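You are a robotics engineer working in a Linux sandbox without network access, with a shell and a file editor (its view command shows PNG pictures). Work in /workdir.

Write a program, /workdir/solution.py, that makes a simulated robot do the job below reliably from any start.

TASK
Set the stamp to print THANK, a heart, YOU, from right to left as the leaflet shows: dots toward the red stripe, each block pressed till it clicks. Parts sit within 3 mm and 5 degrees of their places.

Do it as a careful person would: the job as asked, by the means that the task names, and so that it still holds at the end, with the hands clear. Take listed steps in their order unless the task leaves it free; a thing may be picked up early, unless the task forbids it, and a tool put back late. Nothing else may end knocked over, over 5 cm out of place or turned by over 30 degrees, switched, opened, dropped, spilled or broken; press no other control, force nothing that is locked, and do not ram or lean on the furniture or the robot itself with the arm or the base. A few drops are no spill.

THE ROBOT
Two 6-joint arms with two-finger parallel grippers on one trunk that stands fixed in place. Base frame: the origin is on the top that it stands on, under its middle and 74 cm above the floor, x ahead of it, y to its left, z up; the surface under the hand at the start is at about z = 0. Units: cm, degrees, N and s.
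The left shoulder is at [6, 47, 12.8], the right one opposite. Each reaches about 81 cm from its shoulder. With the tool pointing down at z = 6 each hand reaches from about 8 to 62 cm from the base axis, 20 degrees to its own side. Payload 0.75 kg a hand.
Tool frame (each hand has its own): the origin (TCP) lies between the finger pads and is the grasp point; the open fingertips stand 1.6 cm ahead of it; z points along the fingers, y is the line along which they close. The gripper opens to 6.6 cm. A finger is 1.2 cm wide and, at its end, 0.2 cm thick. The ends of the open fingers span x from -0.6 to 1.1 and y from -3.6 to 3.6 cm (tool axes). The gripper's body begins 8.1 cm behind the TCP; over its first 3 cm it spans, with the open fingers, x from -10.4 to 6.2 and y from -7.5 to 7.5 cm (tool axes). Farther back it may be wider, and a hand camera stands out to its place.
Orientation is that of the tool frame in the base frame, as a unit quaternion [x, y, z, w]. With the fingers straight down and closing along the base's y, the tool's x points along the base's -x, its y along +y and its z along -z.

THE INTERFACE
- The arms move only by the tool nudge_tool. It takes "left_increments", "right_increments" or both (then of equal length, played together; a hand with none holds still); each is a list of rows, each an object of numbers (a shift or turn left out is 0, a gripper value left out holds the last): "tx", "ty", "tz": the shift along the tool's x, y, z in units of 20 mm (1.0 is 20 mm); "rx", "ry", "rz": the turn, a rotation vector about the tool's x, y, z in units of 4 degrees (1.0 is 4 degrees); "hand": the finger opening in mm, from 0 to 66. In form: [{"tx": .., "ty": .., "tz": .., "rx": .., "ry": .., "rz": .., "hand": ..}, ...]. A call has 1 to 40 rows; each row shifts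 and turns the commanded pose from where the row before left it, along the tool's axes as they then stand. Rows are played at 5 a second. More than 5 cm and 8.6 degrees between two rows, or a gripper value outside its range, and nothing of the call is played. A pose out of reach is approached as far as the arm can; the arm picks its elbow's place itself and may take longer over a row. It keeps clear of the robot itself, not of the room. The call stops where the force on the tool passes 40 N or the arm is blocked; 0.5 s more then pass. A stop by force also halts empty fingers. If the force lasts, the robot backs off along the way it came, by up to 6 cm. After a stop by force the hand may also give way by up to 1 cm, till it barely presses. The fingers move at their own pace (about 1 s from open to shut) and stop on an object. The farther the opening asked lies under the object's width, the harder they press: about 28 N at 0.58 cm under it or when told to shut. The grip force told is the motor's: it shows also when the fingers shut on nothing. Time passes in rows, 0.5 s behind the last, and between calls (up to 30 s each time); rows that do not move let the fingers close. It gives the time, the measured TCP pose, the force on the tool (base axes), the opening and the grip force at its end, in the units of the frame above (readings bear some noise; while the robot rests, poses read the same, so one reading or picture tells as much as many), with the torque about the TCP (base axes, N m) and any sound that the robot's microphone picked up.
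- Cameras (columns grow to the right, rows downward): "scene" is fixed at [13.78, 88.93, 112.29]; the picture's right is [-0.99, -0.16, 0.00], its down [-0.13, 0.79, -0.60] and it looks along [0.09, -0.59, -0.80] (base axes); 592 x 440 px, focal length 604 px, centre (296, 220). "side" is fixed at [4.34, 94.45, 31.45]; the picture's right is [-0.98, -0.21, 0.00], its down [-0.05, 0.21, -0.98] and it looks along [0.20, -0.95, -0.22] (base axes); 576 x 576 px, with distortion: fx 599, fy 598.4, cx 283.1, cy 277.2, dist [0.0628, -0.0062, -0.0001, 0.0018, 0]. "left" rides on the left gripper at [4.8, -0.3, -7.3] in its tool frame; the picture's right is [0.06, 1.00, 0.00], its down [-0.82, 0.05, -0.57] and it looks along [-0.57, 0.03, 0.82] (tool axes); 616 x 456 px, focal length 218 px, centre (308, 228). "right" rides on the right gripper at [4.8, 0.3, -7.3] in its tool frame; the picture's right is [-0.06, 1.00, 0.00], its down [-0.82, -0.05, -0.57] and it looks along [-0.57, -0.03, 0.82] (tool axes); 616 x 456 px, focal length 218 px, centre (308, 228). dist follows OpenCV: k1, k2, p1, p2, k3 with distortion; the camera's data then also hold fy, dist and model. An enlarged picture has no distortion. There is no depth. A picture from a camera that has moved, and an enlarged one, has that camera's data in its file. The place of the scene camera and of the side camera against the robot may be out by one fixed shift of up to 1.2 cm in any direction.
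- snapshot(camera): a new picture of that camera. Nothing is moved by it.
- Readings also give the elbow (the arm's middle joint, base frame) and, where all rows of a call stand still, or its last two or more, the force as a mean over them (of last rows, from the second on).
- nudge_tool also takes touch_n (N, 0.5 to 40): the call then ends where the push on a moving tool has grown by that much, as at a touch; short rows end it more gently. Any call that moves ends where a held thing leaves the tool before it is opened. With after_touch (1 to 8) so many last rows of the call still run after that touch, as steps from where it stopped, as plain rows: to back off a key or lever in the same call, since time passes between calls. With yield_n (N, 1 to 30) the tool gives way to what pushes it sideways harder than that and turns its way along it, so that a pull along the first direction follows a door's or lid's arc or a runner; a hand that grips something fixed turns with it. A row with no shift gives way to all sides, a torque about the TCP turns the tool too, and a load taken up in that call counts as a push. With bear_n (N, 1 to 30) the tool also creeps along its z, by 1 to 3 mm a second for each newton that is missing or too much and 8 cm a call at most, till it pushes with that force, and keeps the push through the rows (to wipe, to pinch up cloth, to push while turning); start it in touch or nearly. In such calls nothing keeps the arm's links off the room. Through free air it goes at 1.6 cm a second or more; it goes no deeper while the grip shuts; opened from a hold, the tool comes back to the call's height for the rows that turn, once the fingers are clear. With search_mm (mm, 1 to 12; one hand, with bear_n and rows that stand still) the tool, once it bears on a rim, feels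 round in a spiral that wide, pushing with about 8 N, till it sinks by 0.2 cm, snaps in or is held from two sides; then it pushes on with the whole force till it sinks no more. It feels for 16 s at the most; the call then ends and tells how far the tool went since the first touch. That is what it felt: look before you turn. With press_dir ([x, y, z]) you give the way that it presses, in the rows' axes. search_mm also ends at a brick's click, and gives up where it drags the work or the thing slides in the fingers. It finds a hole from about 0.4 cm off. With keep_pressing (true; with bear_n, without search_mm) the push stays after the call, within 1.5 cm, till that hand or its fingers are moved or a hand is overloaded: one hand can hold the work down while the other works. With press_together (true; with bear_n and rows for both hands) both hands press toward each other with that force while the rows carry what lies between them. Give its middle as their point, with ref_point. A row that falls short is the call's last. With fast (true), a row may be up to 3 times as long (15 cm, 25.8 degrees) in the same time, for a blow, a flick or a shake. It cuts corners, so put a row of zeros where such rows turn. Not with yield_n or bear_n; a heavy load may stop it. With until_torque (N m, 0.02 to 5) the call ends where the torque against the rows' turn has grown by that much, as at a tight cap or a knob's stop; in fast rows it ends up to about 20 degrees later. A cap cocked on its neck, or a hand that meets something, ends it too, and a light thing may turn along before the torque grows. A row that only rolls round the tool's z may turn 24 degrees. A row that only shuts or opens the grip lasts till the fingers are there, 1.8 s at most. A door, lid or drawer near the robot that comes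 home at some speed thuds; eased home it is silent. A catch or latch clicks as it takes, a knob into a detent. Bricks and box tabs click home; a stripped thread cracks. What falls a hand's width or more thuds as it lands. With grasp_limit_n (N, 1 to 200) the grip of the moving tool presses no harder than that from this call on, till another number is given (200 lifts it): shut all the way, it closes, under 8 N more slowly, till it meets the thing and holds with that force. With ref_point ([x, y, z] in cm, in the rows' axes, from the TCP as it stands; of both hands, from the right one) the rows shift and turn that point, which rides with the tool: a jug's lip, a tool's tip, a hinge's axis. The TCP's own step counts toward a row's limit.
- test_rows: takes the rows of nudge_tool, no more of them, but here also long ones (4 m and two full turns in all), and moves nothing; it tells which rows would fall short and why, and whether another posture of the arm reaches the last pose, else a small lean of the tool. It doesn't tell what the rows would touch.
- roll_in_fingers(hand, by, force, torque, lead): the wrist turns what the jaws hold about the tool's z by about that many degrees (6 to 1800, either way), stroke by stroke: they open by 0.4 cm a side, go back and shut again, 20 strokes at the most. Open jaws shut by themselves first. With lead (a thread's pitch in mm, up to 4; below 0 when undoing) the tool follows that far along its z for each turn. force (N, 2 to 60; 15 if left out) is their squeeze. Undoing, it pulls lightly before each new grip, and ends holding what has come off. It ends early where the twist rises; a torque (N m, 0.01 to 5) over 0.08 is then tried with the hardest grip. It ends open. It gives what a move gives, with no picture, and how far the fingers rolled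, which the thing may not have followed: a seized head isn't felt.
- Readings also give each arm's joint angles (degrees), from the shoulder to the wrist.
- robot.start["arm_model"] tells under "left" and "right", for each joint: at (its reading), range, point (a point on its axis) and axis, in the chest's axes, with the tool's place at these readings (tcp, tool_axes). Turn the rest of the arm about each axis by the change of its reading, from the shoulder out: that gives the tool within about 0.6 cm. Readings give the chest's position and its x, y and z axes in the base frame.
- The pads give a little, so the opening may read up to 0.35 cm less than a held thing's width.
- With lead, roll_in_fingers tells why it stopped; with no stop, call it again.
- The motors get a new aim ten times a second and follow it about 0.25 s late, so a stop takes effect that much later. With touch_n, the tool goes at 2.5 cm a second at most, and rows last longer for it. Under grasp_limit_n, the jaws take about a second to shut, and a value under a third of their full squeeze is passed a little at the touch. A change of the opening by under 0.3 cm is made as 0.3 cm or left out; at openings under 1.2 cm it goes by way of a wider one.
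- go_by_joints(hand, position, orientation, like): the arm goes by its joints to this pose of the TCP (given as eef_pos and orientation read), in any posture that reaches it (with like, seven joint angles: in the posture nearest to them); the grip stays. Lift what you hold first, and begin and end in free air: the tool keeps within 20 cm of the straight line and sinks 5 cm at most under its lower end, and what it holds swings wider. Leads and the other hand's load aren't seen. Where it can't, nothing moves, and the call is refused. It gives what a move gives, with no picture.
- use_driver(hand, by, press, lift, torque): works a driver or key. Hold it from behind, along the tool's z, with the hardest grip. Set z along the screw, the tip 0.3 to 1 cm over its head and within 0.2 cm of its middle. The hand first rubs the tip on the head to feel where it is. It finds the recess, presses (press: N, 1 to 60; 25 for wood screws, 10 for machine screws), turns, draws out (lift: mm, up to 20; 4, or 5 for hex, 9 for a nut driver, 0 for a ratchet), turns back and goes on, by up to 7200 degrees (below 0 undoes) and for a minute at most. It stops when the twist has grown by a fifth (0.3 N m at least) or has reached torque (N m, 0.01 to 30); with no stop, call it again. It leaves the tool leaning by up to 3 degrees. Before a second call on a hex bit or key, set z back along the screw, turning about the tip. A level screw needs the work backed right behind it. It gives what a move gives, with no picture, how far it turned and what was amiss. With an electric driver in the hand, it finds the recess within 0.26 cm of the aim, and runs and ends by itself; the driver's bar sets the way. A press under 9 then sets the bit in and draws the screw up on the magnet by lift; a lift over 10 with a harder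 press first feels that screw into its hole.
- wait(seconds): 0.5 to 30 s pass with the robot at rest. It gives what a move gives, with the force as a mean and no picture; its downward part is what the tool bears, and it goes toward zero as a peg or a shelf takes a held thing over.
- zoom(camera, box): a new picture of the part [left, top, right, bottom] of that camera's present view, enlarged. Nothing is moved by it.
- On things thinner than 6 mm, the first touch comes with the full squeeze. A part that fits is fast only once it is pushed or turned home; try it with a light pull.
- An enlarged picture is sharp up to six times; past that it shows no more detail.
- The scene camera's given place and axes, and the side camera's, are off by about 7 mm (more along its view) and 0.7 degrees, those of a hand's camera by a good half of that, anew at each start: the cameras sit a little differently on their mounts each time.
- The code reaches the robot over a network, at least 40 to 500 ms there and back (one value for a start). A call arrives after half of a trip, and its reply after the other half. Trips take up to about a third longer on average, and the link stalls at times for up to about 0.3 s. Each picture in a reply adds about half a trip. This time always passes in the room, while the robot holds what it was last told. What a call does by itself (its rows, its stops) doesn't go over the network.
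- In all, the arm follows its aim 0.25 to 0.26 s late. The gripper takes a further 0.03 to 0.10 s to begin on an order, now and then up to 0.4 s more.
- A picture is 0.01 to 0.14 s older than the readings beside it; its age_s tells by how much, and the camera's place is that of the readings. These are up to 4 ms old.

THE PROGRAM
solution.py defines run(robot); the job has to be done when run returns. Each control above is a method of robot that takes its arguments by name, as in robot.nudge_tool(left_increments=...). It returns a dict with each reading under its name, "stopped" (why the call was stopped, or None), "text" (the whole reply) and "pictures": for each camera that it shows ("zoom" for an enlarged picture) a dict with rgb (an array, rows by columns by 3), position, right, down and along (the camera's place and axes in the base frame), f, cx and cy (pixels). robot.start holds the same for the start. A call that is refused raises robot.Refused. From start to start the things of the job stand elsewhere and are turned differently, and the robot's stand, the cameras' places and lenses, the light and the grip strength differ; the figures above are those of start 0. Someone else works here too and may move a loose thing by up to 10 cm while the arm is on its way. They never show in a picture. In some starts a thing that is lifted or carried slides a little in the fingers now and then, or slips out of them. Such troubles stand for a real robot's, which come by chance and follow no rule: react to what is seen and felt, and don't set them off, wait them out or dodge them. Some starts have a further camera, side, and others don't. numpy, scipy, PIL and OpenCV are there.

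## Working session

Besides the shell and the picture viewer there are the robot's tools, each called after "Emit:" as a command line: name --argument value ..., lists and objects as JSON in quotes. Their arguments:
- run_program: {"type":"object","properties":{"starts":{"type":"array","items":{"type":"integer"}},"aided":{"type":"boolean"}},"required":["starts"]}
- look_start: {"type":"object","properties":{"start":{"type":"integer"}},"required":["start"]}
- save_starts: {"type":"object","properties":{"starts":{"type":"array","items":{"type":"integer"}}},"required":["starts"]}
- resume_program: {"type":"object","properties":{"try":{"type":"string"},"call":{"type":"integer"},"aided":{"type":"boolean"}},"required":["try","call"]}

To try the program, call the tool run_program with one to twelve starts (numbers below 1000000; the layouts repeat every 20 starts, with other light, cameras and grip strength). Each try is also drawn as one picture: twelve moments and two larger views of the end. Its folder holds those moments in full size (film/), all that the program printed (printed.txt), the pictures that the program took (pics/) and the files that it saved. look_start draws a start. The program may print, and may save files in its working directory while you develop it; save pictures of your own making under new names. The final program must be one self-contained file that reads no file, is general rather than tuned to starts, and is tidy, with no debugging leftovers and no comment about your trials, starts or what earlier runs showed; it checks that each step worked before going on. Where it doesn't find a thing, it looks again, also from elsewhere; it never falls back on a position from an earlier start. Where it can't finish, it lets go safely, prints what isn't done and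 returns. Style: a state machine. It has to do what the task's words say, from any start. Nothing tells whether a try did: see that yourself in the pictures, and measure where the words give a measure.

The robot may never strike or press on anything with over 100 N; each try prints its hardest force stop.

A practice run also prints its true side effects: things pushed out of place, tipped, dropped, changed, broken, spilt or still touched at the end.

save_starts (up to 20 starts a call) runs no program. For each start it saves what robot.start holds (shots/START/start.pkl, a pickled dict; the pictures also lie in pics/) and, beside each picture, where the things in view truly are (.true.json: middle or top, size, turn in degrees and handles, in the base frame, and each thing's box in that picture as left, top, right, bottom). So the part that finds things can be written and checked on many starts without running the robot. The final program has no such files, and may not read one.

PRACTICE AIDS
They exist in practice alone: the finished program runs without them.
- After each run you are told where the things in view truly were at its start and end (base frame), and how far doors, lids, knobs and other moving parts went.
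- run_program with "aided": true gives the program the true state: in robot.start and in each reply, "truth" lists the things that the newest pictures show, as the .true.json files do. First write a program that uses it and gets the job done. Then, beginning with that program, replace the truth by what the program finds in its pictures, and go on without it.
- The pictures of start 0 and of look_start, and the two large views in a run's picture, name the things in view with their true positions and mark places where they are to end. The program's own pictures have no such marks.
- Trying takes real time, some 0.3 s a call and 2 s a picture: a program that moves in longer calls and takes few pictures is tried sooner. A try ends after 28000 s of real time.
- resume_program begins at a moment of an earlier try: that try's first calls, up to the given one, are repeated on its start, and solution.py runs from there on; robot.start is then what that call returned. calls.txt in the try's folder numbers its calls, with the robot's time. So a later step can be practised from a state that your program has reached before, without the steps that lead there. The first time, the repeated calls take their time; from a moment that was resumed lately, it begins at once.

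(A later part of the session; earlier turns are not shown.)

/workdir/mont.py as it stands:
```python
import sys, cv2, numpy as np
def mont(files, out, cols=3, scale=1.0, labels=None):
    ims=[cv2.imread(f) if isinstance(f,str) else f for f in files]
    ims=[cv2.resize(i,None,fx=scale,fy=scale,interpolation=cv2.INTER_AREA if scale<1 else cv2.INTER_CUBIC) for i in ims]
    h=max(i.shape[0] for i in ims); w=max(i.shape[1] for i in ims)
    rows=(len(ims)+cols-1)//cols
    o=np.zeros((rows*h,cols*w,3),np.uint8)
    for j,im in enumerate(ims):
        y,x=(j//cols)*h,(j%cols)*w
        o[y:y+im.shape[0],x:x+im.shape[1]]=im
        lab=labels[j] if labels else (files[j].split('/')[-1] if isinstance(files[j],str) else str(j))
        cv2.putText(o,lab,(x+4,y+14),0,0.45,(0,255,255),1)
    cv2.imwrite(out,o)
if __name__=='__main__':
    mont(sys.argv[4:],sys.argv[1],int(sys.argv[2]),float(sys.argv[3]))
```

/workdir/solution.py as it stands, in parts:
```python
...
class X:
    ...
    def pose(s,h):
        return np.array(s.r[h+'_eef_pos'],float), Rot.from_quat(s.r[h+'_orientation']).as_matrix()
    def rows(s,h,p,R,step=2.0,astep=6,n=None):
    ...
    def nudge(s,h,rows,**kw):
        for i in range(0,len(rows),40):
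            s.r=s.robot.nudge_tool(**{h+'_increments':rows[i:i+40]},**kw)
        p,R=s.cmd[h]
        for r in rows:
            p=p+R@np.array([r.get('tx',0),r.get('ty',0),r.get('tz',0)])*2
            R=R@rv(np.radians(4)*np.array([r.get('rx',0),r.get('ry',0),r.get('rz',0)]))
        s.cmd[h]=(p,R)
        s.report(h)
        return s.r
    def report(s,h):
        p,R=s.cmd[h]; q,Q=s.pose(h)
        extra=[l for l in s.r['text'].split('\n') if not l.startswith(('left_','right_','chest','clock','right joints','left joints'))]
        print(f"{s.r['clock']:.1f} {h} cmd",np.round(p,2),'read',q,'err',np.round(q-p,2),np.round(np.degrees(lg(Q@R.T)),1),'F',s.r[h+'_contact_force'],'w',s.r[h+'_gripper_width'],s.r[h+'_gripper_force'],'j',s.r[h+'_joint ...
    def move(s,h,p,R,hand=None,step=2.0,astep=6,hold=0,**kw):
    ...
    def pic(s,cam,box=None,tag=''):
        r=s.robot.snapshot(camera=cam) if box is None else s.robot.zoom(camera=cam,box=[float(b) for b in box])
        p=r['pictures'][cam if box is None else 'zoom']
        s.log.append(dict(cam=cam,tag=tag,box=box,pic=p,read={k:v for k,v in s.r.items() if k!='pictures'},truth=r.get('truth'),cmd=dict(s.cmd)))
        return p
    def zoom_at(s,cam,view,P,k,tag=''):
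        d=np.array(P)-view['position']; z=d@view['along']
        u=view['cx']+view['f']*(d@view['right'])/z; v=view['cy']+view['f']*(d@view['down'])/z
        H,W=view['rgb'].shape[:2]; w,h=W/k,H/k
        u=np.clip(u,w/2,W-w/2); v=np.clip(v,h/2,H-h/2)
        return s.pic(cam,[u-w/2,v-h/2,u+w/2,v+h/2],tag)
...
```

View /workdir/v/a.jpg

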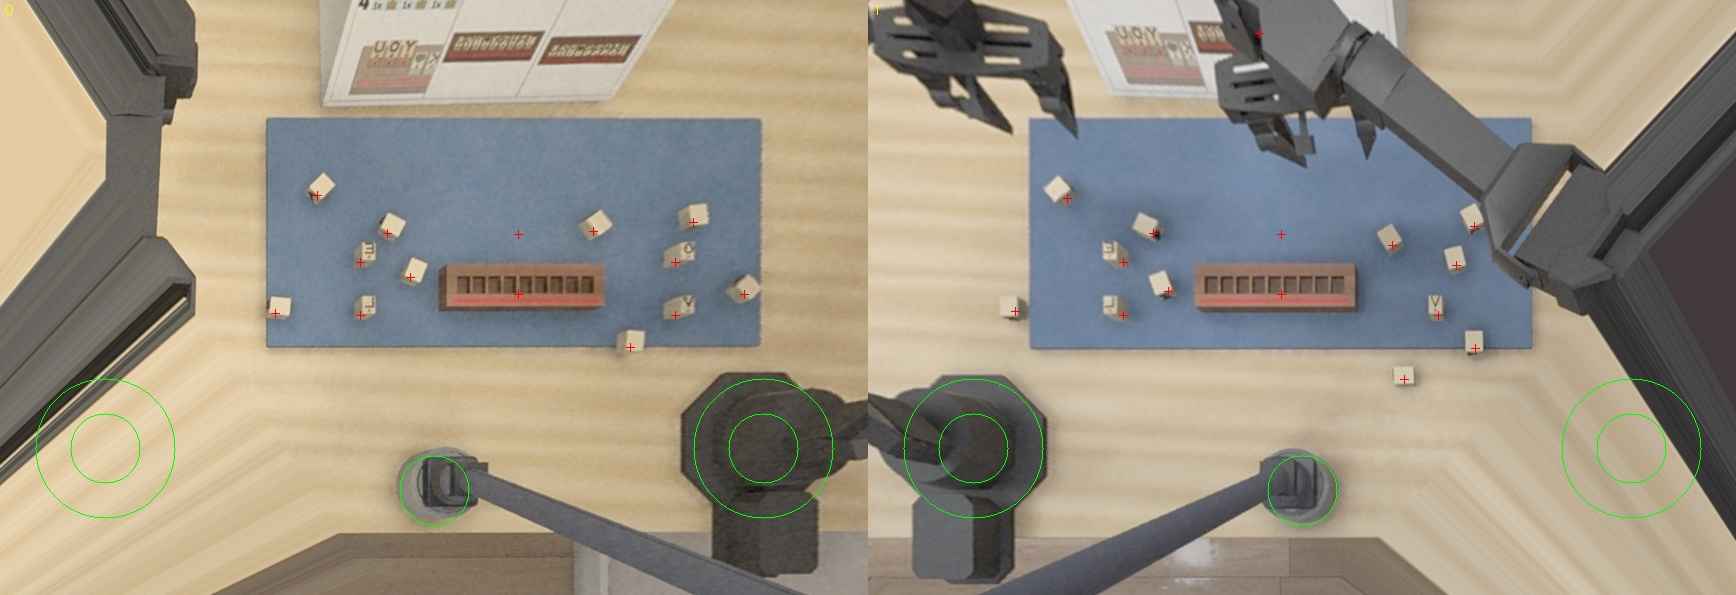

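```bash
mkdir -p /workdir/src; cd /workdir; cat > src/10_core.py <<'E'
"""Sets the type of a stamp: THANK, a heart, YOU, from right to left, dots toward the red stripe.

The arms are calibrated against their own fingers and the holder. Each block is then found and
read with the hand cameras, stood up if it lies, lined up with its pocket by sight and pressed
home. Lengths are in cm, angles in radians, and poses are 4 x 4 matrices in the base frame.
"""
from collections import namedtuple
from itertools import product

import cv2
import numpy as np
from scipy.optimize import least_squares
from scipy.spatial.transform import Rotation

MESSAGE = ("T", "H", "A", "N", "K", "heart", "Y", "O", "U")

# A block's axes: x across its thin side, y from the dot to the letter's head, z out of the letter.
BLOCK = np.array([0.9, 1.2, 1.5])  # half sizes
RELIEF = 0.15
# The holder's axes lie in its top: x toward the first pocket, y away from the stripe, z up.
HOLDER = np.array([11.2, 3.0, 1.1])
POCKET = np.array([0.94, 1.24])
POCKET_DEPTH = 1.0
PITCH = 2.2
BOARD = np.array([36.0, 16.5, 0.4])
BOARD_TOP = 2 * BOARD[2]
HOLDER_TOP = BOARD_TOP + 2 * HOLDER[2]

DEG = np.pi / 180
X, Y, Z = np.eye(3)


# ---------------------------------------------------------------- geometry

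def turn(vector):
    return cv2.Rodrigues(np.array(vector, float))[0]


def turn_of(matrix):
    return Rotation.from_matrix(matrix[:3, :3]).as_rotvec()


def pose(axes=np.eye(3), at=(0, 0, 0)):
    result = np.eye(4)
    result[:3, :3], result[:3, 3] = axes, at
    return result


def shift(x=0.0, y=0.0, z=0.0):
    return pose(at=(x, y, z))


def inverse(frame):
    return pose(frame[:3, :3].T, -frame[:3, :3].T @ frame[:3, 3])


def carry(frame, points):
    return np.asarray(points, float) @ frame[:3, :3].T + frame[:3, 3]


def norm(vectors):
    return np.linalg.norm(vectors, axis=-1)


def unit(vectors):
    return vectors / (norm(vectors)[..., None] + 1e-12)


def wrap(angle):
    return (angle + np.pi) % (2 * np.pi) - np.pi


def heading(angle):
    return np.array([np.cos(angle), np.sin(angle), 0.0])


def gap(a, b):
    """The distance and the angle between two poses."""
    return norm(a[:3, 3] - b[:3, 3]), norm(turn_of(a[:3, :3].T @ b[:3, :3]))


def box_distance(points, frame, half):
    beyond = np.abs((points - frame[:3, 3]) @ frame[:3, :3]) - half
    return norm(np.maximum(beyond, 0)) + np.minimum(beyond.max(-1), 0)


def rod_distance(points, a, b, radius):
    a, b = np.asarray(a, float), np.asarray(b, float)
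    share = np.clip((points - a) @ (b - a) / ((b - a) @ (b - a)), 0, 1)
    return norm(points - a - share[..., None] * (b - a)) - radius


def box_hides(eye, points, frame, half):
    """Whether the box lies between the eye and each of the points."""
    start = (eye - frame[:3, 3]) @ frame[:3, :3]
    rays = (points - eye) @ frame[:3, :3] + 1e-9
    low, high = (-half - start) / rays, (half - start) / rays
    enters, leaves = np.minimum(low, high).max(-1), np.maximum(low, high).min(-1)
    return (enters < leaves) & (enters < 1) & (leaves > 0)


# ---------------------------------------------------------------- pictures and edge fitting

def camera_pose(picture):
    u, _, vt = np.linalg.svd(np.column_stack([picture["right"], picture["down"], picture["along"]]))
    return pose(u @ vt, picture["position"])


class View:
    """A picture, the pose of its camera, and a mask of what the hand's own fingers leave free."""

    def __init__(self, picture, frame):
        self.rgb = picture["rgb"].astype(np.float32)
        self.pose = frame
        self.f = picture["f"]
        self.centre = np.array([picture["cx"], picture["cy"]]) - 0.5
        self.size = np.array(self.rgb.shape[1::-1])
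        self.free = np.ones(self.rgb.shape[:2], np.uint8)

    @property
    def eye(self):
        return self.pose[:3, 3]

    def project(self, points):
        local = (np.asarray(points, float) - self.eye) @ self.pose[:3, :3]
        return self.centre + self.f * local[..., :2] / np.maximum(local[..., 2:], 1e-3)

    def on_plane(self, pixels, height):
        flat = (np.asarray(pixels, float) - self.centre) / self.f
        rays = flat @ self.pose[:3, :2].T + self.pose[:3, 2]
        return self.eye + rays * (height - self.eye[2]) / np.minimum(rays[..., 2:], -1e-3)

    def sample(self, pixels, image=None):
        image = self.rgb if image is None else image
        where = pixels.reshape(len(pixels), -1, 2).astype(np.float32)
        values = cv2.remap(image, where, None, cv2.INTER_LINEAR, borderMode=cv2.BORDER_REPLICATE)
        return values.reshape(pixels.shape[:-1] + image.shape[2:])

    def shows(self, pixels, margin=2):
        inside = ((pixels >= margin) & (pixels <= self.size - 1 - margin)).all(-1)
        index = np.clip(pixels, 0, self.size - 1).astype(int)
        return inside & (self.free[index[..., 1], index[..., 0]] > 0)

    def cover(self, corners):
        outline = cv2.convexHull(np.clip(self.project(corners), -2e4, 2e4).astype(np.int32))
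        cv2.fillConvexPoly(self.free, outline, 0)


# An edge runs from a to b. Crossing it toward `out`, the colour changes as `tint` says.
Edge = namedtuple("Edge", "a b out tint")
Fit = namedtuple("Fit", "pose share count weight")
ANY_CHANGE, LESS_RED, BLUER, DARKER, BRIGHTER = (0, 0, 0), (-1, 1, 0), (-1, 0, 1), (-0.5, -0.3, -0.2), (0.2, 0.3, 0.5)


def edge_points(edges, spacing):
    a, b, out, tint = (np.array(column, float) for column in zip(*edges))
    counts = np.maximum(4, norm(b - a) / spacing).astype(int)
    which = np.repeat(np.arange(len(edges)), counts)
    share = np.concatenate([(np.arange(n) + 0.5) / n for n in counts])[:, None]
    return a[which] + share * (b - a)[which], unit(b - a)[which], out[which], tint[which]


def find_edges(view, pixels, normals, tints, reach):
    """Where the colour changes most as expected along each normal, and whether it does at all."""
    steps = np.arange(-reach - 1, reach + 1.01, 0.5)
    lines = pixels[:, None] + steps[:, None] * normals[:, None]
    sideways = 1.5 * normals[:, None, ::-1] * (1, -1)
    profile = sum(view.sample(lines + k * sideways) for k in (-1, 0, 1)) / 3
    level = (profile[:, 4:] + profile[:, :-4]) / 2 if reach >= 8 else profile.mean(1, keepdims=True)
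    change = (profile[:, 4:] - profile[:, :-4]) / (level + 10)
    strength = np.where(tints.any(1)[:, None], (change * tints[:, None]).sum(2), 2 * norm(change))
    best = strength.argmax(1)
    inner = np.clip(best, 1, strength.shape[1] - 2)
    before, peak, after = (strength[np.arange(len(best)), inner + k] for k in (-1, 0, 1))
    offsets = steps[2:-2][inner] + 0.25 * (before - after) / np.minimum(before - 2 * peak + after, -1e-6)
    return pixels + offsets[:, None] * normals, (best == inner) & (peak > 0.12)


def fit_edges(view, frame, outline, reaches, spacing, boxes=(), trust=(np.inf, np.inf)):
    """Moves a thing's pose till its edges lie on those in the picture.

    outline(eye, reach) lists the edges to use, boxes may hide some of them, and trust tells how
    far the given pose may be out (angle, distance).
    """
    guess, pull = frame, np.repeat(1 / np.square(trust), 3)
    fit = Fit(frame, 0.0, 0, np.zeros((6, 6)))
    for reach in reaches:
        points, along, out, tints = edge_points(outline(carry(inverse(frame), view.eye), reach), spacing)
        placed = carry(frame, points)
        pixels = view.project(placed)
        seen = view.shows(pixels)
        for box in boxes:
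            seen &= ~box_hides(view.eye, placed, *box)
        if seen.sum() < 12:
            return Fit(frame, 0.0, 0, fit.weight)
        points, pixels = points[seen], pixels[seen]
        normals = unit(view.project(carry(frame, points + 0.01 * along[seen])) - pixels)[:, ::-1] * (1, -1)
        outward = view.project(carry(frame, points + 0.01 * out[seen])) - pixels
        normals *= np.where((outward * normals).sum(1) < 0, -1, 1)[:, None]
        found, good = find_edges(view, pixels, normals, tints[seen], reach)
        good &= view.shows(found)
        points, found, normals = points[good], found[good], normals[good]
        for step in range(6):
            placed = carry(frame, points)
            local = (placed - view.eye) @ view.pose[:3, :3]
            errors = ((view.project(placed) - found) * normals).sum(1)
            slopes = np.column_stack([normals, -(normals * local[:, :2]).sum(1) / local[:, 2]])
            slopes = view.f / local[:, 2:] * slopes @ view.pose[:3, :3].T
            slopes = np.hstack([np.cross(placed - frame[:3, 3], slopes), slopes])
            scale = max(0.7, reach / (2 + step))
            weights = 1 / (1 + (errors / scale) ** 2) ** 2 / (3 * scale) ** 2
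            weight = slopes.T @ (slopes * weights[:, None])
            strayed = np.r_[turn_of(frame @ inverse(guess)), frame[:3, 3] - guess[:3, 3]]
            move = -np.linalg.solve(weight + np.diag(pull + np.repeat([30, 0.1], 3)),
                                    slopes.T @ (weights * errors) + pull * strayed)
            frame = pose(turn(move[:3]) @ frame[:3, :3], frame[:3, 3] + move[3:])
        count = int((np.abs(errors) < 1.2).sum())
        fit = Fit(frame, count / seen.sum(), count, weight)
    return fit


# ---------------------------------------------------------------- the fingers, as a hand camera sees them

FINGERTIP = 1.45


def finger_section(width, side, back, grow=0.0):
    """The corners of a finger's cross section, so far back from its tip, in the tool's axes."""
    xs = (0.505 + 0.21 * back + grow, -0.505 - 0.352 * back - grow)
    ys = (width / 2 + 0.1 * back - grow, width / 2 + 0.16 + 0.422 * back + grow)
    return np.array([(x, side * y, FINGERTIP - back + grow) for x, y in product(xs, ys)])


def finger_outline(width):
    edges = []
    for side in (-1, 1):
        tip, root = finger_section(width, side, 0), finger_section(width, side, 2.5)
        edges += [Edge(tip[0], tip[2], -side * Y, BRIGHTER), Edge(tip[2], root[2], -side * Y, BRIGHTER),
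                  Edge(tip[1], root[1], Z, BRIGHTER)]
    return lambda eye, reach: edges


def cover_fingers(view, tool, width, grow):
    for side in (-1, 1):
        blade = [finger_section(width, side, back, grow) for back in (0, 6.3)]
        root = [(x, side * (width / 2 + y), z) for x, y, z in product((-2.6, 2.9), (0.3, 3.6), (-2.6, -6))]
        view.cover(carry(tool, np.vstack(blade)))
        view.cover(carry(tool, root))


# ---------------------------------------------------------------- the holder

def pocket_pose(holder, index):
    """The middle of a pocket's mouth."""
    return holder @ shift(x=(len(MESSAGE) // 2 - index) * PITCH)


def holder_box(holder):
    return holder @ shift(z=-HOLDER[2]), HOLDER


def holder_outline(eye, reach):
    """The stripe and the rim; the pockets, which all look alike, only once the pose is near."""
    length, width, _ = HOLDER
    edges = []
    for side in (-1, 1):
        y, x = -2.2 + 0.3 * side, 10.47 * side
        edges += [Edge((-10.4, y, 0.04), (10.4, y, 0.04), side * Y, LESS_RED),
                  Edge((x, -2.5, 0.04), (x, -1.9, 0.04), side * X, LESS_RED)]
        if side * eye[1] < width:
            edges.append(Edge((-length, side * width, 0), (length, side * width, 0), side * Y, BLUER))
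        if side * eye[0] < length:
            edges.append(Edge((side * length, -width, 0), (side * length, width, 0), side * X, BLUER))
        if reach < 8:
            for index in range(len(MESSAGE)):
                middle = pocket_pose(np.eye(4), index)[0, 3]
                x, y = middle + side * POCKET[0], side * POCKET[1]
                edges += [Edge((x, -1.1, 0), (x, 1.1, 0), -side * X, DARKER),
                          Edge((middle - 0.8, y, 0), (middle + 0.8, y, 0), -side * Y, DARKER)]
    return edges


def fit_holder(view, guess, boxes=(), reaches=(24, 14, 8, 5, 3, 2)):
    return fit_edges(view, guess, holder_outline, reaches, 0.3, boxes, trust=(8 * DEG, 3))


def find_holder(view):
    """The holder, found by its red stripe, or None."""
    red, green, blue = np.moveaxis(cv2.GaussianBlur(view.rgb, (0, 0), 0.7) + 6, 2, 0)
    mask = (red > 2 * green) & (blue > 0.7 * green) & (red > 45) & (view.free > 0)
    count, labels = cv2.connectedComponents(mask.astype(np.uint8))
    fits = []
    for label in range(1, count):
        pixels = np.argwhere(labels == label)[:, ::-1]
        if len(pixels) < 30:
            continue
        points = view.on_plane(pixels, HOLDER_TOP)[:, :2]
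        along = np.linalg.eigh(np.cov(points.T))[1][:, 1]
        spread = (points - points.mean(0)) @ along
        if not 16 < np.ptp(spread) < 27:
            continue
        middle = points.mean(0) + along * (spread.max() + spread.min()) / 2
        for yaw in np.arctan2(along[1], along[0]) + np.array([0, np.pi]):
            guess = pose(turn(yaw * Z), (*middle, HOLDER_TOP)) @ shift(y=2.2)
            fits += [fit_holder(view, guess @ shift(x=slide), reaches=(12, 8, 5, 3, 2)) for slide in (0, -1, 1)]
    fits = [fit for fit in fits if fit.share > 0.65 and fit.count > 200]
    return max(fits, key=lambda fit: fit.count, default=None)


def level(frame, height):
    """The pose laid flat at this height."""
    return pose(turn(np.arctan2(frame[1, 0], frame[0, 0]) * Z), (*frame[:2, 3], height))
E
cat > src/30_arm.py <<'E'


# ---------------------------------------------------------------- the arms' geometry

SHOULDERS = {"left": np.array([6.0, 47.0, 12.8]), "right": np.array([6.0, -47.0, 12.8])}
UPPER_ARM, FOREARM, HAND, ELBOW_BEND = 30.59, 30.0, 19.97, 11.23 * DEG
# The joints: waist, shoulder, elbow, forearm roll, wrist pitch, tool roll.
LOWEST = np.array([-150, -95, 16, -110, 18, -168]) * DEG
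HIGHEST = np.array([150, 62, 168, 110, 120, 168]) * DEG
STICTION = np.array([0.2, 0.55, 0.35, 0.1, 0.12, 0.3]) * DEG  # how far each trails its aim
WIDE_OPEN = 6.6


def elbow_and_wrist(side, joints):
    out = heading(joints[0])
    upper, fore = joints[1] + ELBOW_BEND, joints[1] + joints[2]
    elbow = SHOULDERS[side] + UPPER_ARM * (np.sin(upper) * out + np.cos(upper) * Z)
    return elbow, elbow + FOREARM * (np.sin(fore) * out + np.cos(fore) * Z)


def forearm_axes(waist, slope):
    return turn(waist * Z) @ turn(-slope * Y)


def tool_pose(side, joints):
    axes = forearm_axes(joints[0], np.pi / 2 - joints[1] - joints[2])
    z, y, x = (axes @ turn(joints[3] * X) @ turn(joints[4] * Y) @ turn(joints[5] * X)).T
    return pose(np.column_stack([-x, y, z]), elbow_and_wrist(side, joints)[1] + HAND * z)


def joints_for(side, tool):
    """The elbow-up posture for a tool pose; beyond the reach, the stretched arm."""
    wrist = tool[:3, 3] - HAND * tool[:3, 2] - SHOULDERS[side]
    waist, rise = np.arctan2(wrist[1], wrist[0]), np.arctan2(wrist[2], norm(wrist[:2]))
    span = np.clip(norm(wrist), 1, UPPER_ARM + FOREARM - 1e-6)
    upper = rise + np.arccos((UPPER_ARM ** 2 + span ** 2 - FOREARM ** 2) / (2 * UPPER_ARM * span))
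    fore = rise - np.arccos((FOREARM ** 2 + span ** 2 - UPPER_ARM ** 2) / (2 * FOREARM * span))
    _, y, z = tool[:3, :3].T @ forearm_axes(waist, fore)
    twist, pitch = np.arctan2(z[1], -z[2]), np.arccos(np.clip(z[0], -1, 1))
    y = y @ turn(twist * X) @ turn(pitch * Y)
    shoulder = np.pi / 2 - upper - ELBOW_BEND
    return np.array([waist, shoulder, np.pi / 2 - shoulder - fore, twist, pitch, np.arctan2(y[2], y[1])])


def joint_room(joints):
    """How far the tightest joint is from the end of its useful range."""
    return min((joints - LOWEST).min(), (HIGHEST - joints).min())


def pointing_down(at, yaw, lean=(0, 0, 0)):
    """A tool pose with the camera's side toward yaw, leaned by the rotation vector."""
    return pose(turn(lean) @ np.column_stack([heading(yaw), heading(yaw - np.pi / 2), -Z]), at)


GRIPPER_BALLS = np.array(
    [(x, y, z, 1.5) for x, y, z in product((-1.2, 1.2), np.linspace(-6, 6, 7), (-7.5, -10))]
    + [(x, y, z, 1.7) for (x, z), y in product(((-8.8, -11.1), (-6.5, -11.5), (-4, -11.5)), (-0.9, 0.9))]
    + [(5.3, 0, -7.9, 1.1), (3.5, 0, -8.3, 0.7), (0, 0, -14, 3.3), (0, 0, -17, 3.3), (0, 0, -20, 3.3)])


def hand_balls(width):
    """Balls (x, y, z, radius) in the tool's axes that stand for the hand at this opening."""
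    balls = []
    for side, back in product((-1, 1), (0, 0.7, 1.4, 2.2, 3.2, 4.4, 5.8, 7)):
        xs = np.linspace(-0.6 - 0.37 * min(back, 6), 0.6 + 0.25 * back + 0.6 * (back > 4), 3 + 2 * (back > 2))
        ys = (width / 2 + 0.05 * back, width / 2 + 0.2 + 0.43 * back)
        balls += [(x, side * y, 1.6 - back, 0) for x, y in product(xs, ys)]
    return np.vstack([balls, GRIPPER_BALLS])


def block_balls(frame):
    corners = carry(frame, np.array(list(product((-1, 0, 1), repeat=3))) * BLOCK)
    return np.column_stack([corners, np.zeros(len(corners))])


def drum_distance(points, middle, radius, height):
    beyond = np.column_stack([norm(points[:, :2] - middle[:2]) - radius, points[:, 2] - height])
    return norm(np.maximum(beyond, 0)) + np.minimum(beyond.max(1), 0)


class Obstacles:
    """The table, the robot's fixed parts, the given boxes and the leaflet's side of the board."""

    def __init__(self, boxes=(), board=None):
        self.boxes = list(boxes)
        self.board = board

    def floor(self, points):
        if self.board is None:
            return points[:, 2] - BOARD_TOP
        return np.minimum(points[:, 2], box_distance(points, self.board, BOARD))

    def things(self, points):
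        distances = [box_distance(points, *box) for box in self.boxes]
        distances += [drum_distance(points, np.zeros(2), 5.1, 5), rod_distance(points, 6 * Z, 8 * Z, 4.4),
                      rod_distance(points, 9 * Z, (-22, 0, 55), 2.6)]
        for shoulder in SHOULDERS.values():
            distances += [drum_distance(points, shoulder, 11, 1.2), drum_distance(points, shoulder, 6.6, 9),
                          drum_distance(points, shoulder, 5.5, 17), drum_distance(points, shoulder - 12 * X, 7, 5)]
        if self.board is not None:
            local = carry(inverse(self.board), points)
            distances.append(0.94 * (BOARD[1] + 1.5 + 0.36 * local[:, 2] - local[:, 1]))
        return np.min(distances, axis=0)

    def room(self, side, tool, balls, joints=None):
        """How clear the hand is of the floor, and how clear hand and arm are of all else."""
        elbow, wrist = elbow_and_wrist(side, joints_for(side, tool) if joints is None else joints)
        points, radii = carry(tool, balls[:, :3]), balls[:, 3]
        own_arm = np.minimum(rod_distance(points, SHOULDERS[side], elbow, 3.5),
                             np.where(radii < 3, rod_distance(points, elbow, wrist, 2.8), np.inf))
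        forearm = self.things(np.linspace(elbow, wrist, 7)) - 3.5
        return (self.floor(points) - radii).min(), min((np.minimum(self.things(points), own_arm) - radii).min(), forearm.min())


def sweep(side, start, goal, pace, spin=7 * DEG):
    """Tool poses from start to goal: round the shoulder, with the wrist's joints turning evenly."""
    ends = [joints_for(side, tool) for tool in (start, goal)]
    a, b = (tool[:3, 3] - SHOULDERS[side] for tool in (start, goal))
    bearing = np.arctan2(a[1], a[0])
    swing = wrap(np.arctan2(b[1], b[0]) - bearing)
    length = max(norm(b - a), abs(swing) * max(norm(a[:2]), norm(b[:2])))
    change = ends[1] - ends[0]
    angle = abs(change[0] - change[5]) + abs(change[3]) + abs(change[1] + change[2] + change[4])
    count = int(max(length / pace, angle / spin)) + 1
    poses = []
    for share in np.arange(1, count + 1) / count:
        radius = norm(a[:2]) + share * (norm(b[:2]) - norm(a[:2]))
        at = SHOULDERS[side] + radius * heading(bearing + share * swing) + (a[2] + share * (b[2] - a[2])) * Z
        poses.append(pose(tool_pose(side, ends[0] + share * change)[:3, :3], at))
    return poses[:-1] + [goal]


def straight(start, goal, pace, spin=6 * DEG):
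    """Tool poses on the straight line from start to goal."""
    twist, step = turn_of(goal @ inverse(start)), goal[:3, 3] - start[:3, 3]
    count = int(max(norm(step) / pace, norm(twist) / spin) - 1e-6) + 1
    return [pose(turn(share * twist) @ start[:3, :3], start[:3, 3] + share * step)
            for share in np.arange(1, count + 1) / count]


# ---------------------------------------------------------------- driving an arm

class Setback(Exception):
    """A step went wrong; the job recovers and tries anew."""


class Arm:
    """One arm. Poses given to it and told by it are true ones: its calibration is applied here."""

    def __init__(self, robot, side):
        self.robot, self.side = robot, side
        self.offsets = np.zeros(6)
        self.lag = np.zeros(6)  # aim minus reading, the stiction aside
        self.ways = np.zeros(6)  # the way in which each joint moved last
        self.held = None  # the pose of a held block in the tool's axes
        self.take_readings(robot.start)
        self.aim = self.reading
        picture = robot.snapshot(camera=side)["pictures"][side]
        self.nominal_mount = self.mount = inverse(self.reading) @ camera_pose(picture)
        self.lens = View(picture, self.mount)
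        self.mount_doubt = 1.0

    def take_readings(self, reply):
        axes = Rotation.from_quat(reply[self.side + "_orientation"]).as_matrix()
        self.reading = pose(axes, reply[self.side + "_eef_pos"])
        self.width = reply[self.side + "_gripper_width"]
        self.force = np.array(reply[self.side + "_contact_force"])

    @property
    def motors(self):
        return joints_for(self.side, self.reading)

    @property
    def joints(self):
        return self.motors + self.offsets

    @property
    def tool(self):
        return tool_pose(self.side, self.joints)

    def balls(self, width=None):
        hand = hand_balls(self.width if width is None else width)
        return hand if self.held is None else np.vstack([hand, block_balls(self.held)])

    def reaches(self, tool, margin=0.0):
        return joint_room(joints_for(self.side, tool) - self.offsets) > margin

    def rows_to(self, aims):
        """The rows that lead the aim through these poses, and the pose after each row."""
        rows, poses = [], [self.aim]
        for aim in aims:
            for target in straight(poses[-1], aim, 4.5, 8.2 * DEG):
                step = inverse(poses[-1]) @ target
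                values = np.r_[step[:3, 3] / 2, turn_of(step) / (4 * DEG)]
                rows.append(dict(zip(("tx", "ty", "tz", "rx", "ry", "rz"), values.tolist())))
                poses.append(target)
        return rows, poses[1:]

    def play(self, aims, width=None, **options):
        """Leads the aim through these poses, as the readings count them. Returns the last reply."""
        rows, poses = self.rows_to(aims)
        if width is not None:
            rows[0]["hand"] = 10 * width
        for first in range(0, len(rows), 40):
            reply = self.robot.nudge_tool(**{self.side + "_increments": rows[first:first + 40]}, **options)
            self.take_readings(reply)
            if reply["stopped"]:
                self.aim, self.ways = tool_pose(self.side, self.motors + self.lag), np.zeros(6)
                break
            self.aim = poses[first:first + 40][-1]
        return reply

    def aims_for(self, tools):
        """Aims that lead each joint by its lag and stiction, and the ways in which the joints end."""
        aims, last, ways = [], self.motors, self.ways
        for tool in tools:
            motors = joints_for(self.side, tool) - self.offsets
            moved = np.abs(motors - last) > 0.03 * DEG
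            ways, last = np.where(moved, np.sign(motors - last), ways), np.where(moved, motors, last)
            aims.append(tool_pose(self.side, motors + self.lag + ways * STICTION))
        return aims, ways

    def follow(self, tools, width=None, **options):
        """Moves through these tool poses and learns how far the joints lag behind their aim."""
        aims, self.ways = self.aims_for(tools)
        reply = self.play(aims + aims[-1:], width, **options)
        if reply["stopped"]:
            raise Setback(f"the {self.side} arm was stopped: {reply['stopped']}")
        self.lag = joints_for(self.side, self.aim) - self.motors - self.ways * STICTION
        return reply

    def settle(self, goal, within, tries=4):
        """Corrects the pose till the readings tell that it is reached."""
        for _ in range(tries):
            distance, angle = gap(self.tool, goal)
            if distance + 2 * angle < within:
                break
            self.follow([goal])

    def route(self, goal, obstacles, width=None):
        """Tool poses that lead to the goal clear of the obstacles, or None."""
        start, balls = self.tool, self.balls(max(self.width, width or 0))
        ends = [min(obstacles.room(self.side, tool, balls)) for tool in (start, goal)]
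        for lift, upright in product((0, 3, 6, 10, 15), (False, True)):
            stops = [shift(z=lift) @ start, shift(z=lift) @ goal]
            if upright:
                middle = (joints_for(self.side, stops[0]) + joints_for(self.side, stops[1])) / 2
                radius = np.clip(norm((stops[0] + stops[1])[:2, 3] / 2 - SHOULDERS[self.side][:2]), 28, 42)
                at = SHOULDERS[self.side] * (1, 1, 0) + radius * heading(middle[0]) + max(start[2, 3], goal[2, 3]) * Z
                stops.insert(1, pointing_down(at + lift * Z, middle[0] - middle[5] + np.pi))
            tools = straight(start, stops[0], 2.0) if lift else []
            for a, b in zip(stops, stops[1:]):
                tools += sweep(self.side, a, b, 2.5)
            tools += straight(stops[-1], goal, 1.5) if lift else []
            if self.passes(tools, obstacles, balls, (start, goal), ends):
                return tools
        return None

    def passes(self, tools, obstacles, balls, ends, end_rooms):
        last = self.joints
        slack = min(0, joint_room(self.motors)) - 3 * DEG
        for tool in tools:
            joints = joints_for(self.side, tool)
            if joint_room(joints - self.offsets) < slack or np.abs(joints - last).max() > 30 * DEG:
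                return False
            needed = min(2.2, *(room - 0.15 + 0.15 * gap(tool, end)[0] for end, room in zip(ends, end_rooms)))
            if min(obstacles.room(self.side, tool, balls, joints)) < needed:
                return False
            last = joints
        return True

    def travel(self, goal, obstacles, width=None):
        """Goes to the goal if there is a clear way that the robot accepts; tells whether it did."""
        tools = self.route(goal, obstacles, width)
        if tools is None:
            return False
        before = ([self.tool] + tools)[-2]
        tools[-1:] = straight(before, goal, 1.0, 3 * DEG)
        rows = self.rows_to(self.aims_for(tools)[0])[0]
        if len(rows) > 40:
            rows = self.rows_to(self.aims_for(tools)[0][:-1:3] + self.aims_for(tools)[0][-1:])[0][:40]
        if "fall short" in self.robot.test_rows(**{self.side + "_increments": rows})["text"]:
            return False
        self.follow(tools, width)
        return True

    def grip(self, width, **options):
        return self.play([self.aim], width, **options)

    def look(self, at=None, span=None):
        """A picture of the hand's camera; with a point, enlarged to about this span (cm) round it."""
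        if at is None:
            picture = self.robot.snapshot(camera=self.side)["pictures"][self.side]
        else:
            self.lens.pose = self.tool @ self.mount
            depth = max((at - self.lens.eye) @ self.lens.pose[:3, 2], 1)
            half = self.lens.size / 2 * np.clip(span * self.lens.f / depth / self.lens.size[1], 1 / 6, 1)
            middle = np.clip(self.lens.project(at) + 0.5, half, self.lens.size - half)
            box = np.r_[middle - half, middle + half].tolist()
            picture = self.robot.zoom(camera=self.side, box=box)["pictures"]["zoom"]
        self.reading = camera_pose(picture) @ inverse(self.nominal_mount)
        view = View(picture, self.tool @ self.mount)
        if self.mount_doubt:
            cover_fingers(view, self.tool, self.width, self.mount_doubt)
        return view

    def calibrate_mount(self):
        """Finds where the camera sits on the hand from the open fingers; tells whether it did."""
        self.mount, self.mount_doubt = self.nominal_mount, 0.0
        for span, reaches in ((None, (30, 20, 12, 6, 3)), (8, (8, 5, 3, 2))):
            view = self.look(span and carry(self.tool, (-0.8, 0, 0.6)), span)
            tips = self.tool @ shift(z=FINGERTIP)
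            outline = finger_outline(self.width)
            fit = fit_edges(view, self.tool, outline, reaches, 0.08, trust=(0.3 * DEG, 1.0))
            self.mount = inverse(fit.pose) @ view.pose
        found = fit.share > 0.7 and gap(self.mount, self.nominal_mount)[0] < 2
        self.mount, self.mount_doubt = (self.mount, 0.06) if found else (self.nominal_mount, 1.0)
        return found


Sighting = namedtuple("Sighting", "arm motors in_camera root")


def sighting(arm, view, fit):
    """A fit of the holder, kept in the camera's axes with the square root of its weight."""
    axes = np.kron(np.eye(2), view.pose[:3, :3])
    spread = np.linalg.inv(axes.T @ fit.weight @ axes + 1e-3 * np.eye(6))
    spread += np.diag(np.repeat([0.25 * DEG, 0.06], 3) ** 2)
    return Sighting(arm, arm.motors, inverse(view.pose) @ fit.pose, np.linalg.cholesky(np.linalg.inv(spread)).T)


def calibrate_joints(arms, sightings, holder):
    """Sets the joint offsets with which all sightings agree on a level holder, and returns that."""
    expected = np.array([1.5, 1.5, 1.5, 4, 2, 3]) * DEG

    def placed(values):
        return pose(turn(values[2] * Z), (values[0], values[1], HOLDER_TOP))

    def errors(values):
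        offsets = dict(zip(arms, values[3:].reshape(-1, 6)))
        rows = [own / expected for own in offsets.values()]
        for arm, motors, seen, root in sightings:
            predicted = inverse(tool_pose(arm.side, motors + offsets[arm]) @ arm.mount) @ placed(values)
            rows.append(root @ np.r_[turn_of(predicted @ inverse(seen)), predicted[:3, 3] - seen[:3, 3]])
        return np.concatenate(rows)

    first = np.r_[holder[:2, 3], np.arctan2(holder[1, 0], holder[0, 0]), np.ravel([arm.offsets for arm in arms])]
    values = least_squares(errors, first, loss="soft_l1", f_scale=2, x_scale="jac").x
    for arm, offsets in zip(arms, values[3:].reshape(-1, 6)):
        arm.offsets = offsets
    return placed(values)
E
cat > src/dev.py <<'E'


# ================================================================ DEV ONLY
import pickle as _pickle, time as _time, traceback as _tb, builtins as _bi
np.set_printoptions(precision=2, suppress=True, linewidth=200)
_LOG = dict(calls=[], views=[])
_txt = open('dev.txt', 'w', buffering=1)
def dbg(*a):
    _bi.print(f"[{len(_LOG['calls'])} {_LOG.get('clock', 0):.0f}s]", *a, file=_txt)
def print(*a):
    dbg('PRINT', *a); _LOG.setdefault('printed', []).append(' '.join(map(str, a)))
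class _Rec:
    def __init__(s, r): s._r = r; s.start = r.start; s.Refused = r.Refused; _LOG['truth'] = {}; s._truth(r.start)
    def _truth(s, r):
        for t in r.get('truth') or []: _LOG['truth'][t['name']] = t
    def __getattr__(s, n):
        def f(**k):
            try: r = getattr(s._r, n)(**k)
            except s.Refused as e:
                dbg('REFUSED', n, e); raise
            s._truth(r); _LOG['clock'] = r.get('clock', _LOG.get('clock', 0))
            _LOG['calls'].append((n, k, {a: b for a, b in r.items() if a not in ('pictures',)}))
            if n not in ('snapshot', 'zoom'):
                extra = [l for l in r['text'].split('\n') if not l.startswith(('left_', 'right_', 'chest', 'clock', 'right joints', 'left joints'))]
                if (r['stopped'] or extra) and not (n == 'test_rows' and 'short' not in r['text']): dbg('  <', n, r['stopped'], extra)
            return r
        return f
def truth(name):
    for k, t in _LOG['truth'].items():
        if k.startswith(name) or k.startswith('letter ' + name.lower() + ' '): return t
_look = Arm.look
def _look2(self, *a, **k):
    v = _look(self, *a, **k); v.n = len(_LOG['views'])
    import inspect
    _LOG['views'].append(dict(n=v.n, call=len(_LOG['calls']), side=self.side, png=cv2.imencode('.png', v.rgb.astype(np.uint8))[1], pose=v.pose.copy(), f=v.f, centre=v.centre, tool=self.tool, width=self.width,
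        doubt=self.mount_doubt, held=self.held, motors=self.motors, mount=self.mount, by=inspect.stack()[1].function, truth=dict(_LOG['truth']), tag=_LOG.get('tag')))
    return v
Arm.look = _look2
_run = run
def run(robot):
    t = _time.time(); c = _time.process_time()
    try: _run(_Rec(robot))
    except Exception:
        dbg(_tb.format_exc()); _bi.print('CRASH', _tb.format_exc()[-500:])
    _pickle.dump(_LOG, open('log.pkl', 'wb'))
    _bi.print(f"real {_time.time() - t:.0f} cpu {_time.process_time() - c:.0f} views {len(_LOG['views'])}", ' | '.join(_LOG.get('printed', []))[-500:])
E
cat > devlib.py <<'E'
import pickle, glob, numpy as np, cv2, sys
sys.path.insert(0,'/workdir')
from mont import mont
for _f in sorted(glob.glob('/workdir/src/[0-9]*.py')): exec(compile(open(_f).read(),_f,'exec'))
np.set_printoptions(precision=2,suppress=True,linewidth=200)
def dbg(*a): pass
def load(run): return pickle.load(open(f'/workdir/runs/{run}/log.pkl','rb'))
def mkview(e,cover=True):
    v=View(dict(rgb=cv2.imdecode(e['png'],1),f=e['f'],cx=e['centre'][0]+.5,cy=e['centre'][1]+.5),e['pose'])
    if cover and e['doubt']: cover_fingers(v,e['tool'],e['width'],e['doubt'])
    return v
def img(v,gamma=1.0,mask=False):
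    im=(255*(v.rgb[:,:,::-1]/255)**gamma).astype(np.uint8).copy()
    if mask: cv2.drawContours(im,cv2.findContours(v.free,cv2.RETR_LIST,cv2.CHAIN_APPROX_SIMPLE)[0],-1,(255,0,255),1)
    return im
def draw(im,v,T,edges,col=(0,255,0)):
    for e in edges:
        p=np.clip(v.project(carry(T,[e.a,e.b])),-3e3,3e3)*16
        cv2.line(im,tuple(p[0].astype(int).tolist()),tuple(p[1].astype(int).tolist()),col,1,cv2.LINE_AA,4)
    return im
E
cat > x1.py <<'E'

def park_pose(side):
    return pointing_down(SHOULDERS[side]*(1,0.9,0)+(24,0,24), np.pi)
def setup(robot):
    arms=[Arm(robot,s) for s in SHOULDERS]
    ob=Obstacles([(shift(30,0,2),np.array([40,60,2.]))])
    for a in arms:
        assert a.travel(park_pose(a.side),ob,WIDE_OPEN)
        ok=a.calibrate_mount(); dbg('mount',ok,(inverse(a.nominal_mount)@a.mount)[:3,3],turn_of(inverse(a.nominal_mount)@a.mount)/DEG)
    pic=robot.snapshot(camera='scene')['pictures']['scene']
    f=find_holder(View(pic,camera_pose(pic))); dbg('scene holder',f and (f.pose[:3,3],f.share,f.count))
    holder=level(f.pose,HOLDER_TOP) if f else pose(turn(-np.pi/2*Z),(*truth('brown')['centre'][:2],3))
    S=[]
    for a in arms:
        toward=holder[:3,3]-SHOULDERS[a.side]; az=np.arctan2(toward[1],toward[0]); n=0
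        for dist,yaw,lean_dir,lean,off in ((24,90,0,0,4),(20,130,90,30,0),(17,180,0,20,3),(30,180,0,20,0),(20,230,-90,30,0),(17,270,0,0,3),(24,320,0,0,-2),(18,40,0,0,-2)):
            tool=pointing_down((0,0,0),az+yaw*DEG,turn(az*Z)@turn(lean_dir*DEG*Z)@(-lean*DEG*Y))
            look=tool[:3,:3]@unit(np.array([-.27,0,.96]))
            for back in (0,3,6):
                eye=holder[:3,3]-(off+back)*heading(az)-dist*look; tool[:3,3]=eye-tool[:3,:3]@a.mount[:3,3]
                if a.reaches(tool) and min(ob.room(a.side,tool,a.balls()))>3 and a.travel(tool,ob): break
            else: dbg('skip',dist,yaw); continue
            v=a.look(); f=(find_holder(v) if n<2 else None) or fit_holder(v,holder)
            dbg(a.side,'view',v.n,f.share,f.count,'pred err',f.pose[:3,3]-holder[:3,3],turn_of(f.pose@inverse(holder))/DEG,'track',(a.tool-tool)[:3,3],a.joints/DEG)
            if f.share>.6 and f.count>150:
                S.append(sighting(a,v,f)); holder=calibrate_joints(arms,S,holder); n+=1
                dbg('   off',a.offsets/DEG,holder[:3,3])
        a.travel(park_pose(a.side),ob)
    dbg('final',[a.offsets/DEG for a in arms],holder[:3,3],turn_of(holder)/DEG)
    return arms,holder,ob
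E
cat > x2.py <<'E'
def run(robot):
    arms,holder,ob=setup(robot)
    B=truth('blue')['centre']; board=pose(turn(-np.pi/2*Z),B)
    T=[t for t in _LOG['truth'].values() if 'block' in t['name']]
    ob=Obstacles([holder_box(holder)]+[(shift(*t['centre']),np.full(3,1.6)) for t in T],board)
    for a in arms:
        s=np.sign(SHOULDERS[a.side][1])
        for at,yaw in (((18,s*27,24),np.pi),((34,s*27,24),np.pi),((24,s*22,24),0.5*s),((26,s*12,24),np.pi/2*s),((26,s*36,24),-np.pi/2*s)):
            _LOG['tag']='survey'
            if a.travel(pointing_down(at,yaw),ob): a.look()
        for t in T:
            c=np.array(t['centre'])
            if (c[1]-holder[1,3])*s<0: continue
            for az in ((t['yaw']+90)*DEG,(t['yaw']-90)*DEG,t['yaw']*DEG+.4,t['yaw']*DEG+np.pi+.4)[:4 if t['tilt'] else 1]:
                _LOG['tag']=t['name']
                for el,d,lean in ((50,17,15),(50,17,0),(55,20,0),(50,22,25)):
                    eye=c+d*(np.cos(el*DEG)*heading(az)+np.sin(el*DEG)*Z)
                    tool=pointing_down((0,0,0),az); tool=tool@pose(turn(-lean*DEG*Y)); tool[:3,3]=eye-tool[:3,:3]@a.mount[:3,3]
                    if a.reaches(tool) and min(ob.room(a.side,tool,a.balls()))>2 and a.travel(tool,ob):
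                        a.look(c,8); break
                else: dbg('no view',t['name'],az/DEG)
        if a.side=='right':
            for k in range(3):
                goal=pointing_down(holder[:3,3]+(3*k,-8+3*k,7),np.pi/2+k*1.5); a.travel(goal,ob)
                for i in range(8):
                    dbg('settle',(a.tool-goal)[:3,3],turn_of(a.tool@inverse(goal))/DEG,(a.joints-joints_for(a.side,goal))/DEG); a.follow([goal])
        a.travel(park_pose(a.side),ob)
E
cat src/10_core.py src/30_arm.py x1.py x2.py src/dev.py > solution.py; python3 -c "
from devlib import *
q=np.array([.5,.2,1.4,.3,1.2,-2]);print(joints_for('left',tool_pose('left',q)))
import pickle
s=pickle.load(open('shots/0/start.pkl','rb'))
print(joints_for('right',pose(Rotation.from_quat(s['right_orientation']).as_matrix(),s['right_eef_pos']))/DEG, pointing_down((0,0,0),np.pi))
for i in range(20):
    p=pickle.load(open(f'shots/{i}/start.pkl','rb'))['pictures']['scene']; f=find_holder(View(p,camera_pose(p))); print(i,f and (f.pose[:3,3],round(f.share,2),f.count),end='; ')
"
```

```text
[ 0.5  0.2  1.4  0.3  1.2 -2. ]
[ 56.11  41.91  26.54  -0.01 112.78  55.65] [[-1.  0.  0.  0.]
 [ 0.  1.  0.  0.]
 [ 0.  0. -1.  0.]
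 [ 0.  0.  0.  1.]]
0 None; 1 (array([15.7 ,  5.37,  2.62]), np.float64(1.0), 454); 2 None; 3 (array([18.06, -0.46,  2.74]), np.float64(1.0), 456); 4 (array([17.71, -2.  ,  3.1 ]), np.float64(1.0), 455); 5 (array([26.96, -1.52,  1.94]), np.float64(1.0), 456); 6 (array([18.26, -1.47,  2.83]), np.float64(1.0), 456); 7 (array([ 28.59, -11.7 ,   2.45]), np.float64(1.0), 456); 8 (array([22.86, -6.05,  2.69]), np.float64(1.0), 454); 9 (array([23.04, -6.13,  3.09]), np.float64(1.0), 455); 10 (array([28.24,  3.11,  2.9 ]), np.float64(1.0), 456); 11 (array([27.44,  4.97,  2.59]), np.float64(1.0), 456); 12 (array([23.46,  0.11,  2.24]), np.float64(1.0), 454); 13 (array([28.33,  3.22,  2.77]), np.float64(0.95), 435); 14 None; 15 (array([29.99,  1.75,  3.01]), np.float64(0.97), 441); 16 (array([27.7 ,  4.28,  2.5 ]), np.float64(1.0), 455); 17 (array([26.75, -2.98,  3.32]), np.float64(0.98), 447); 18 (array([18.23,  4.22,  3.44]), np.float64(0.99), 452); 19 (array([16.48,  2.2 ,  4.11]), np.float64(1.0), 455); 
```

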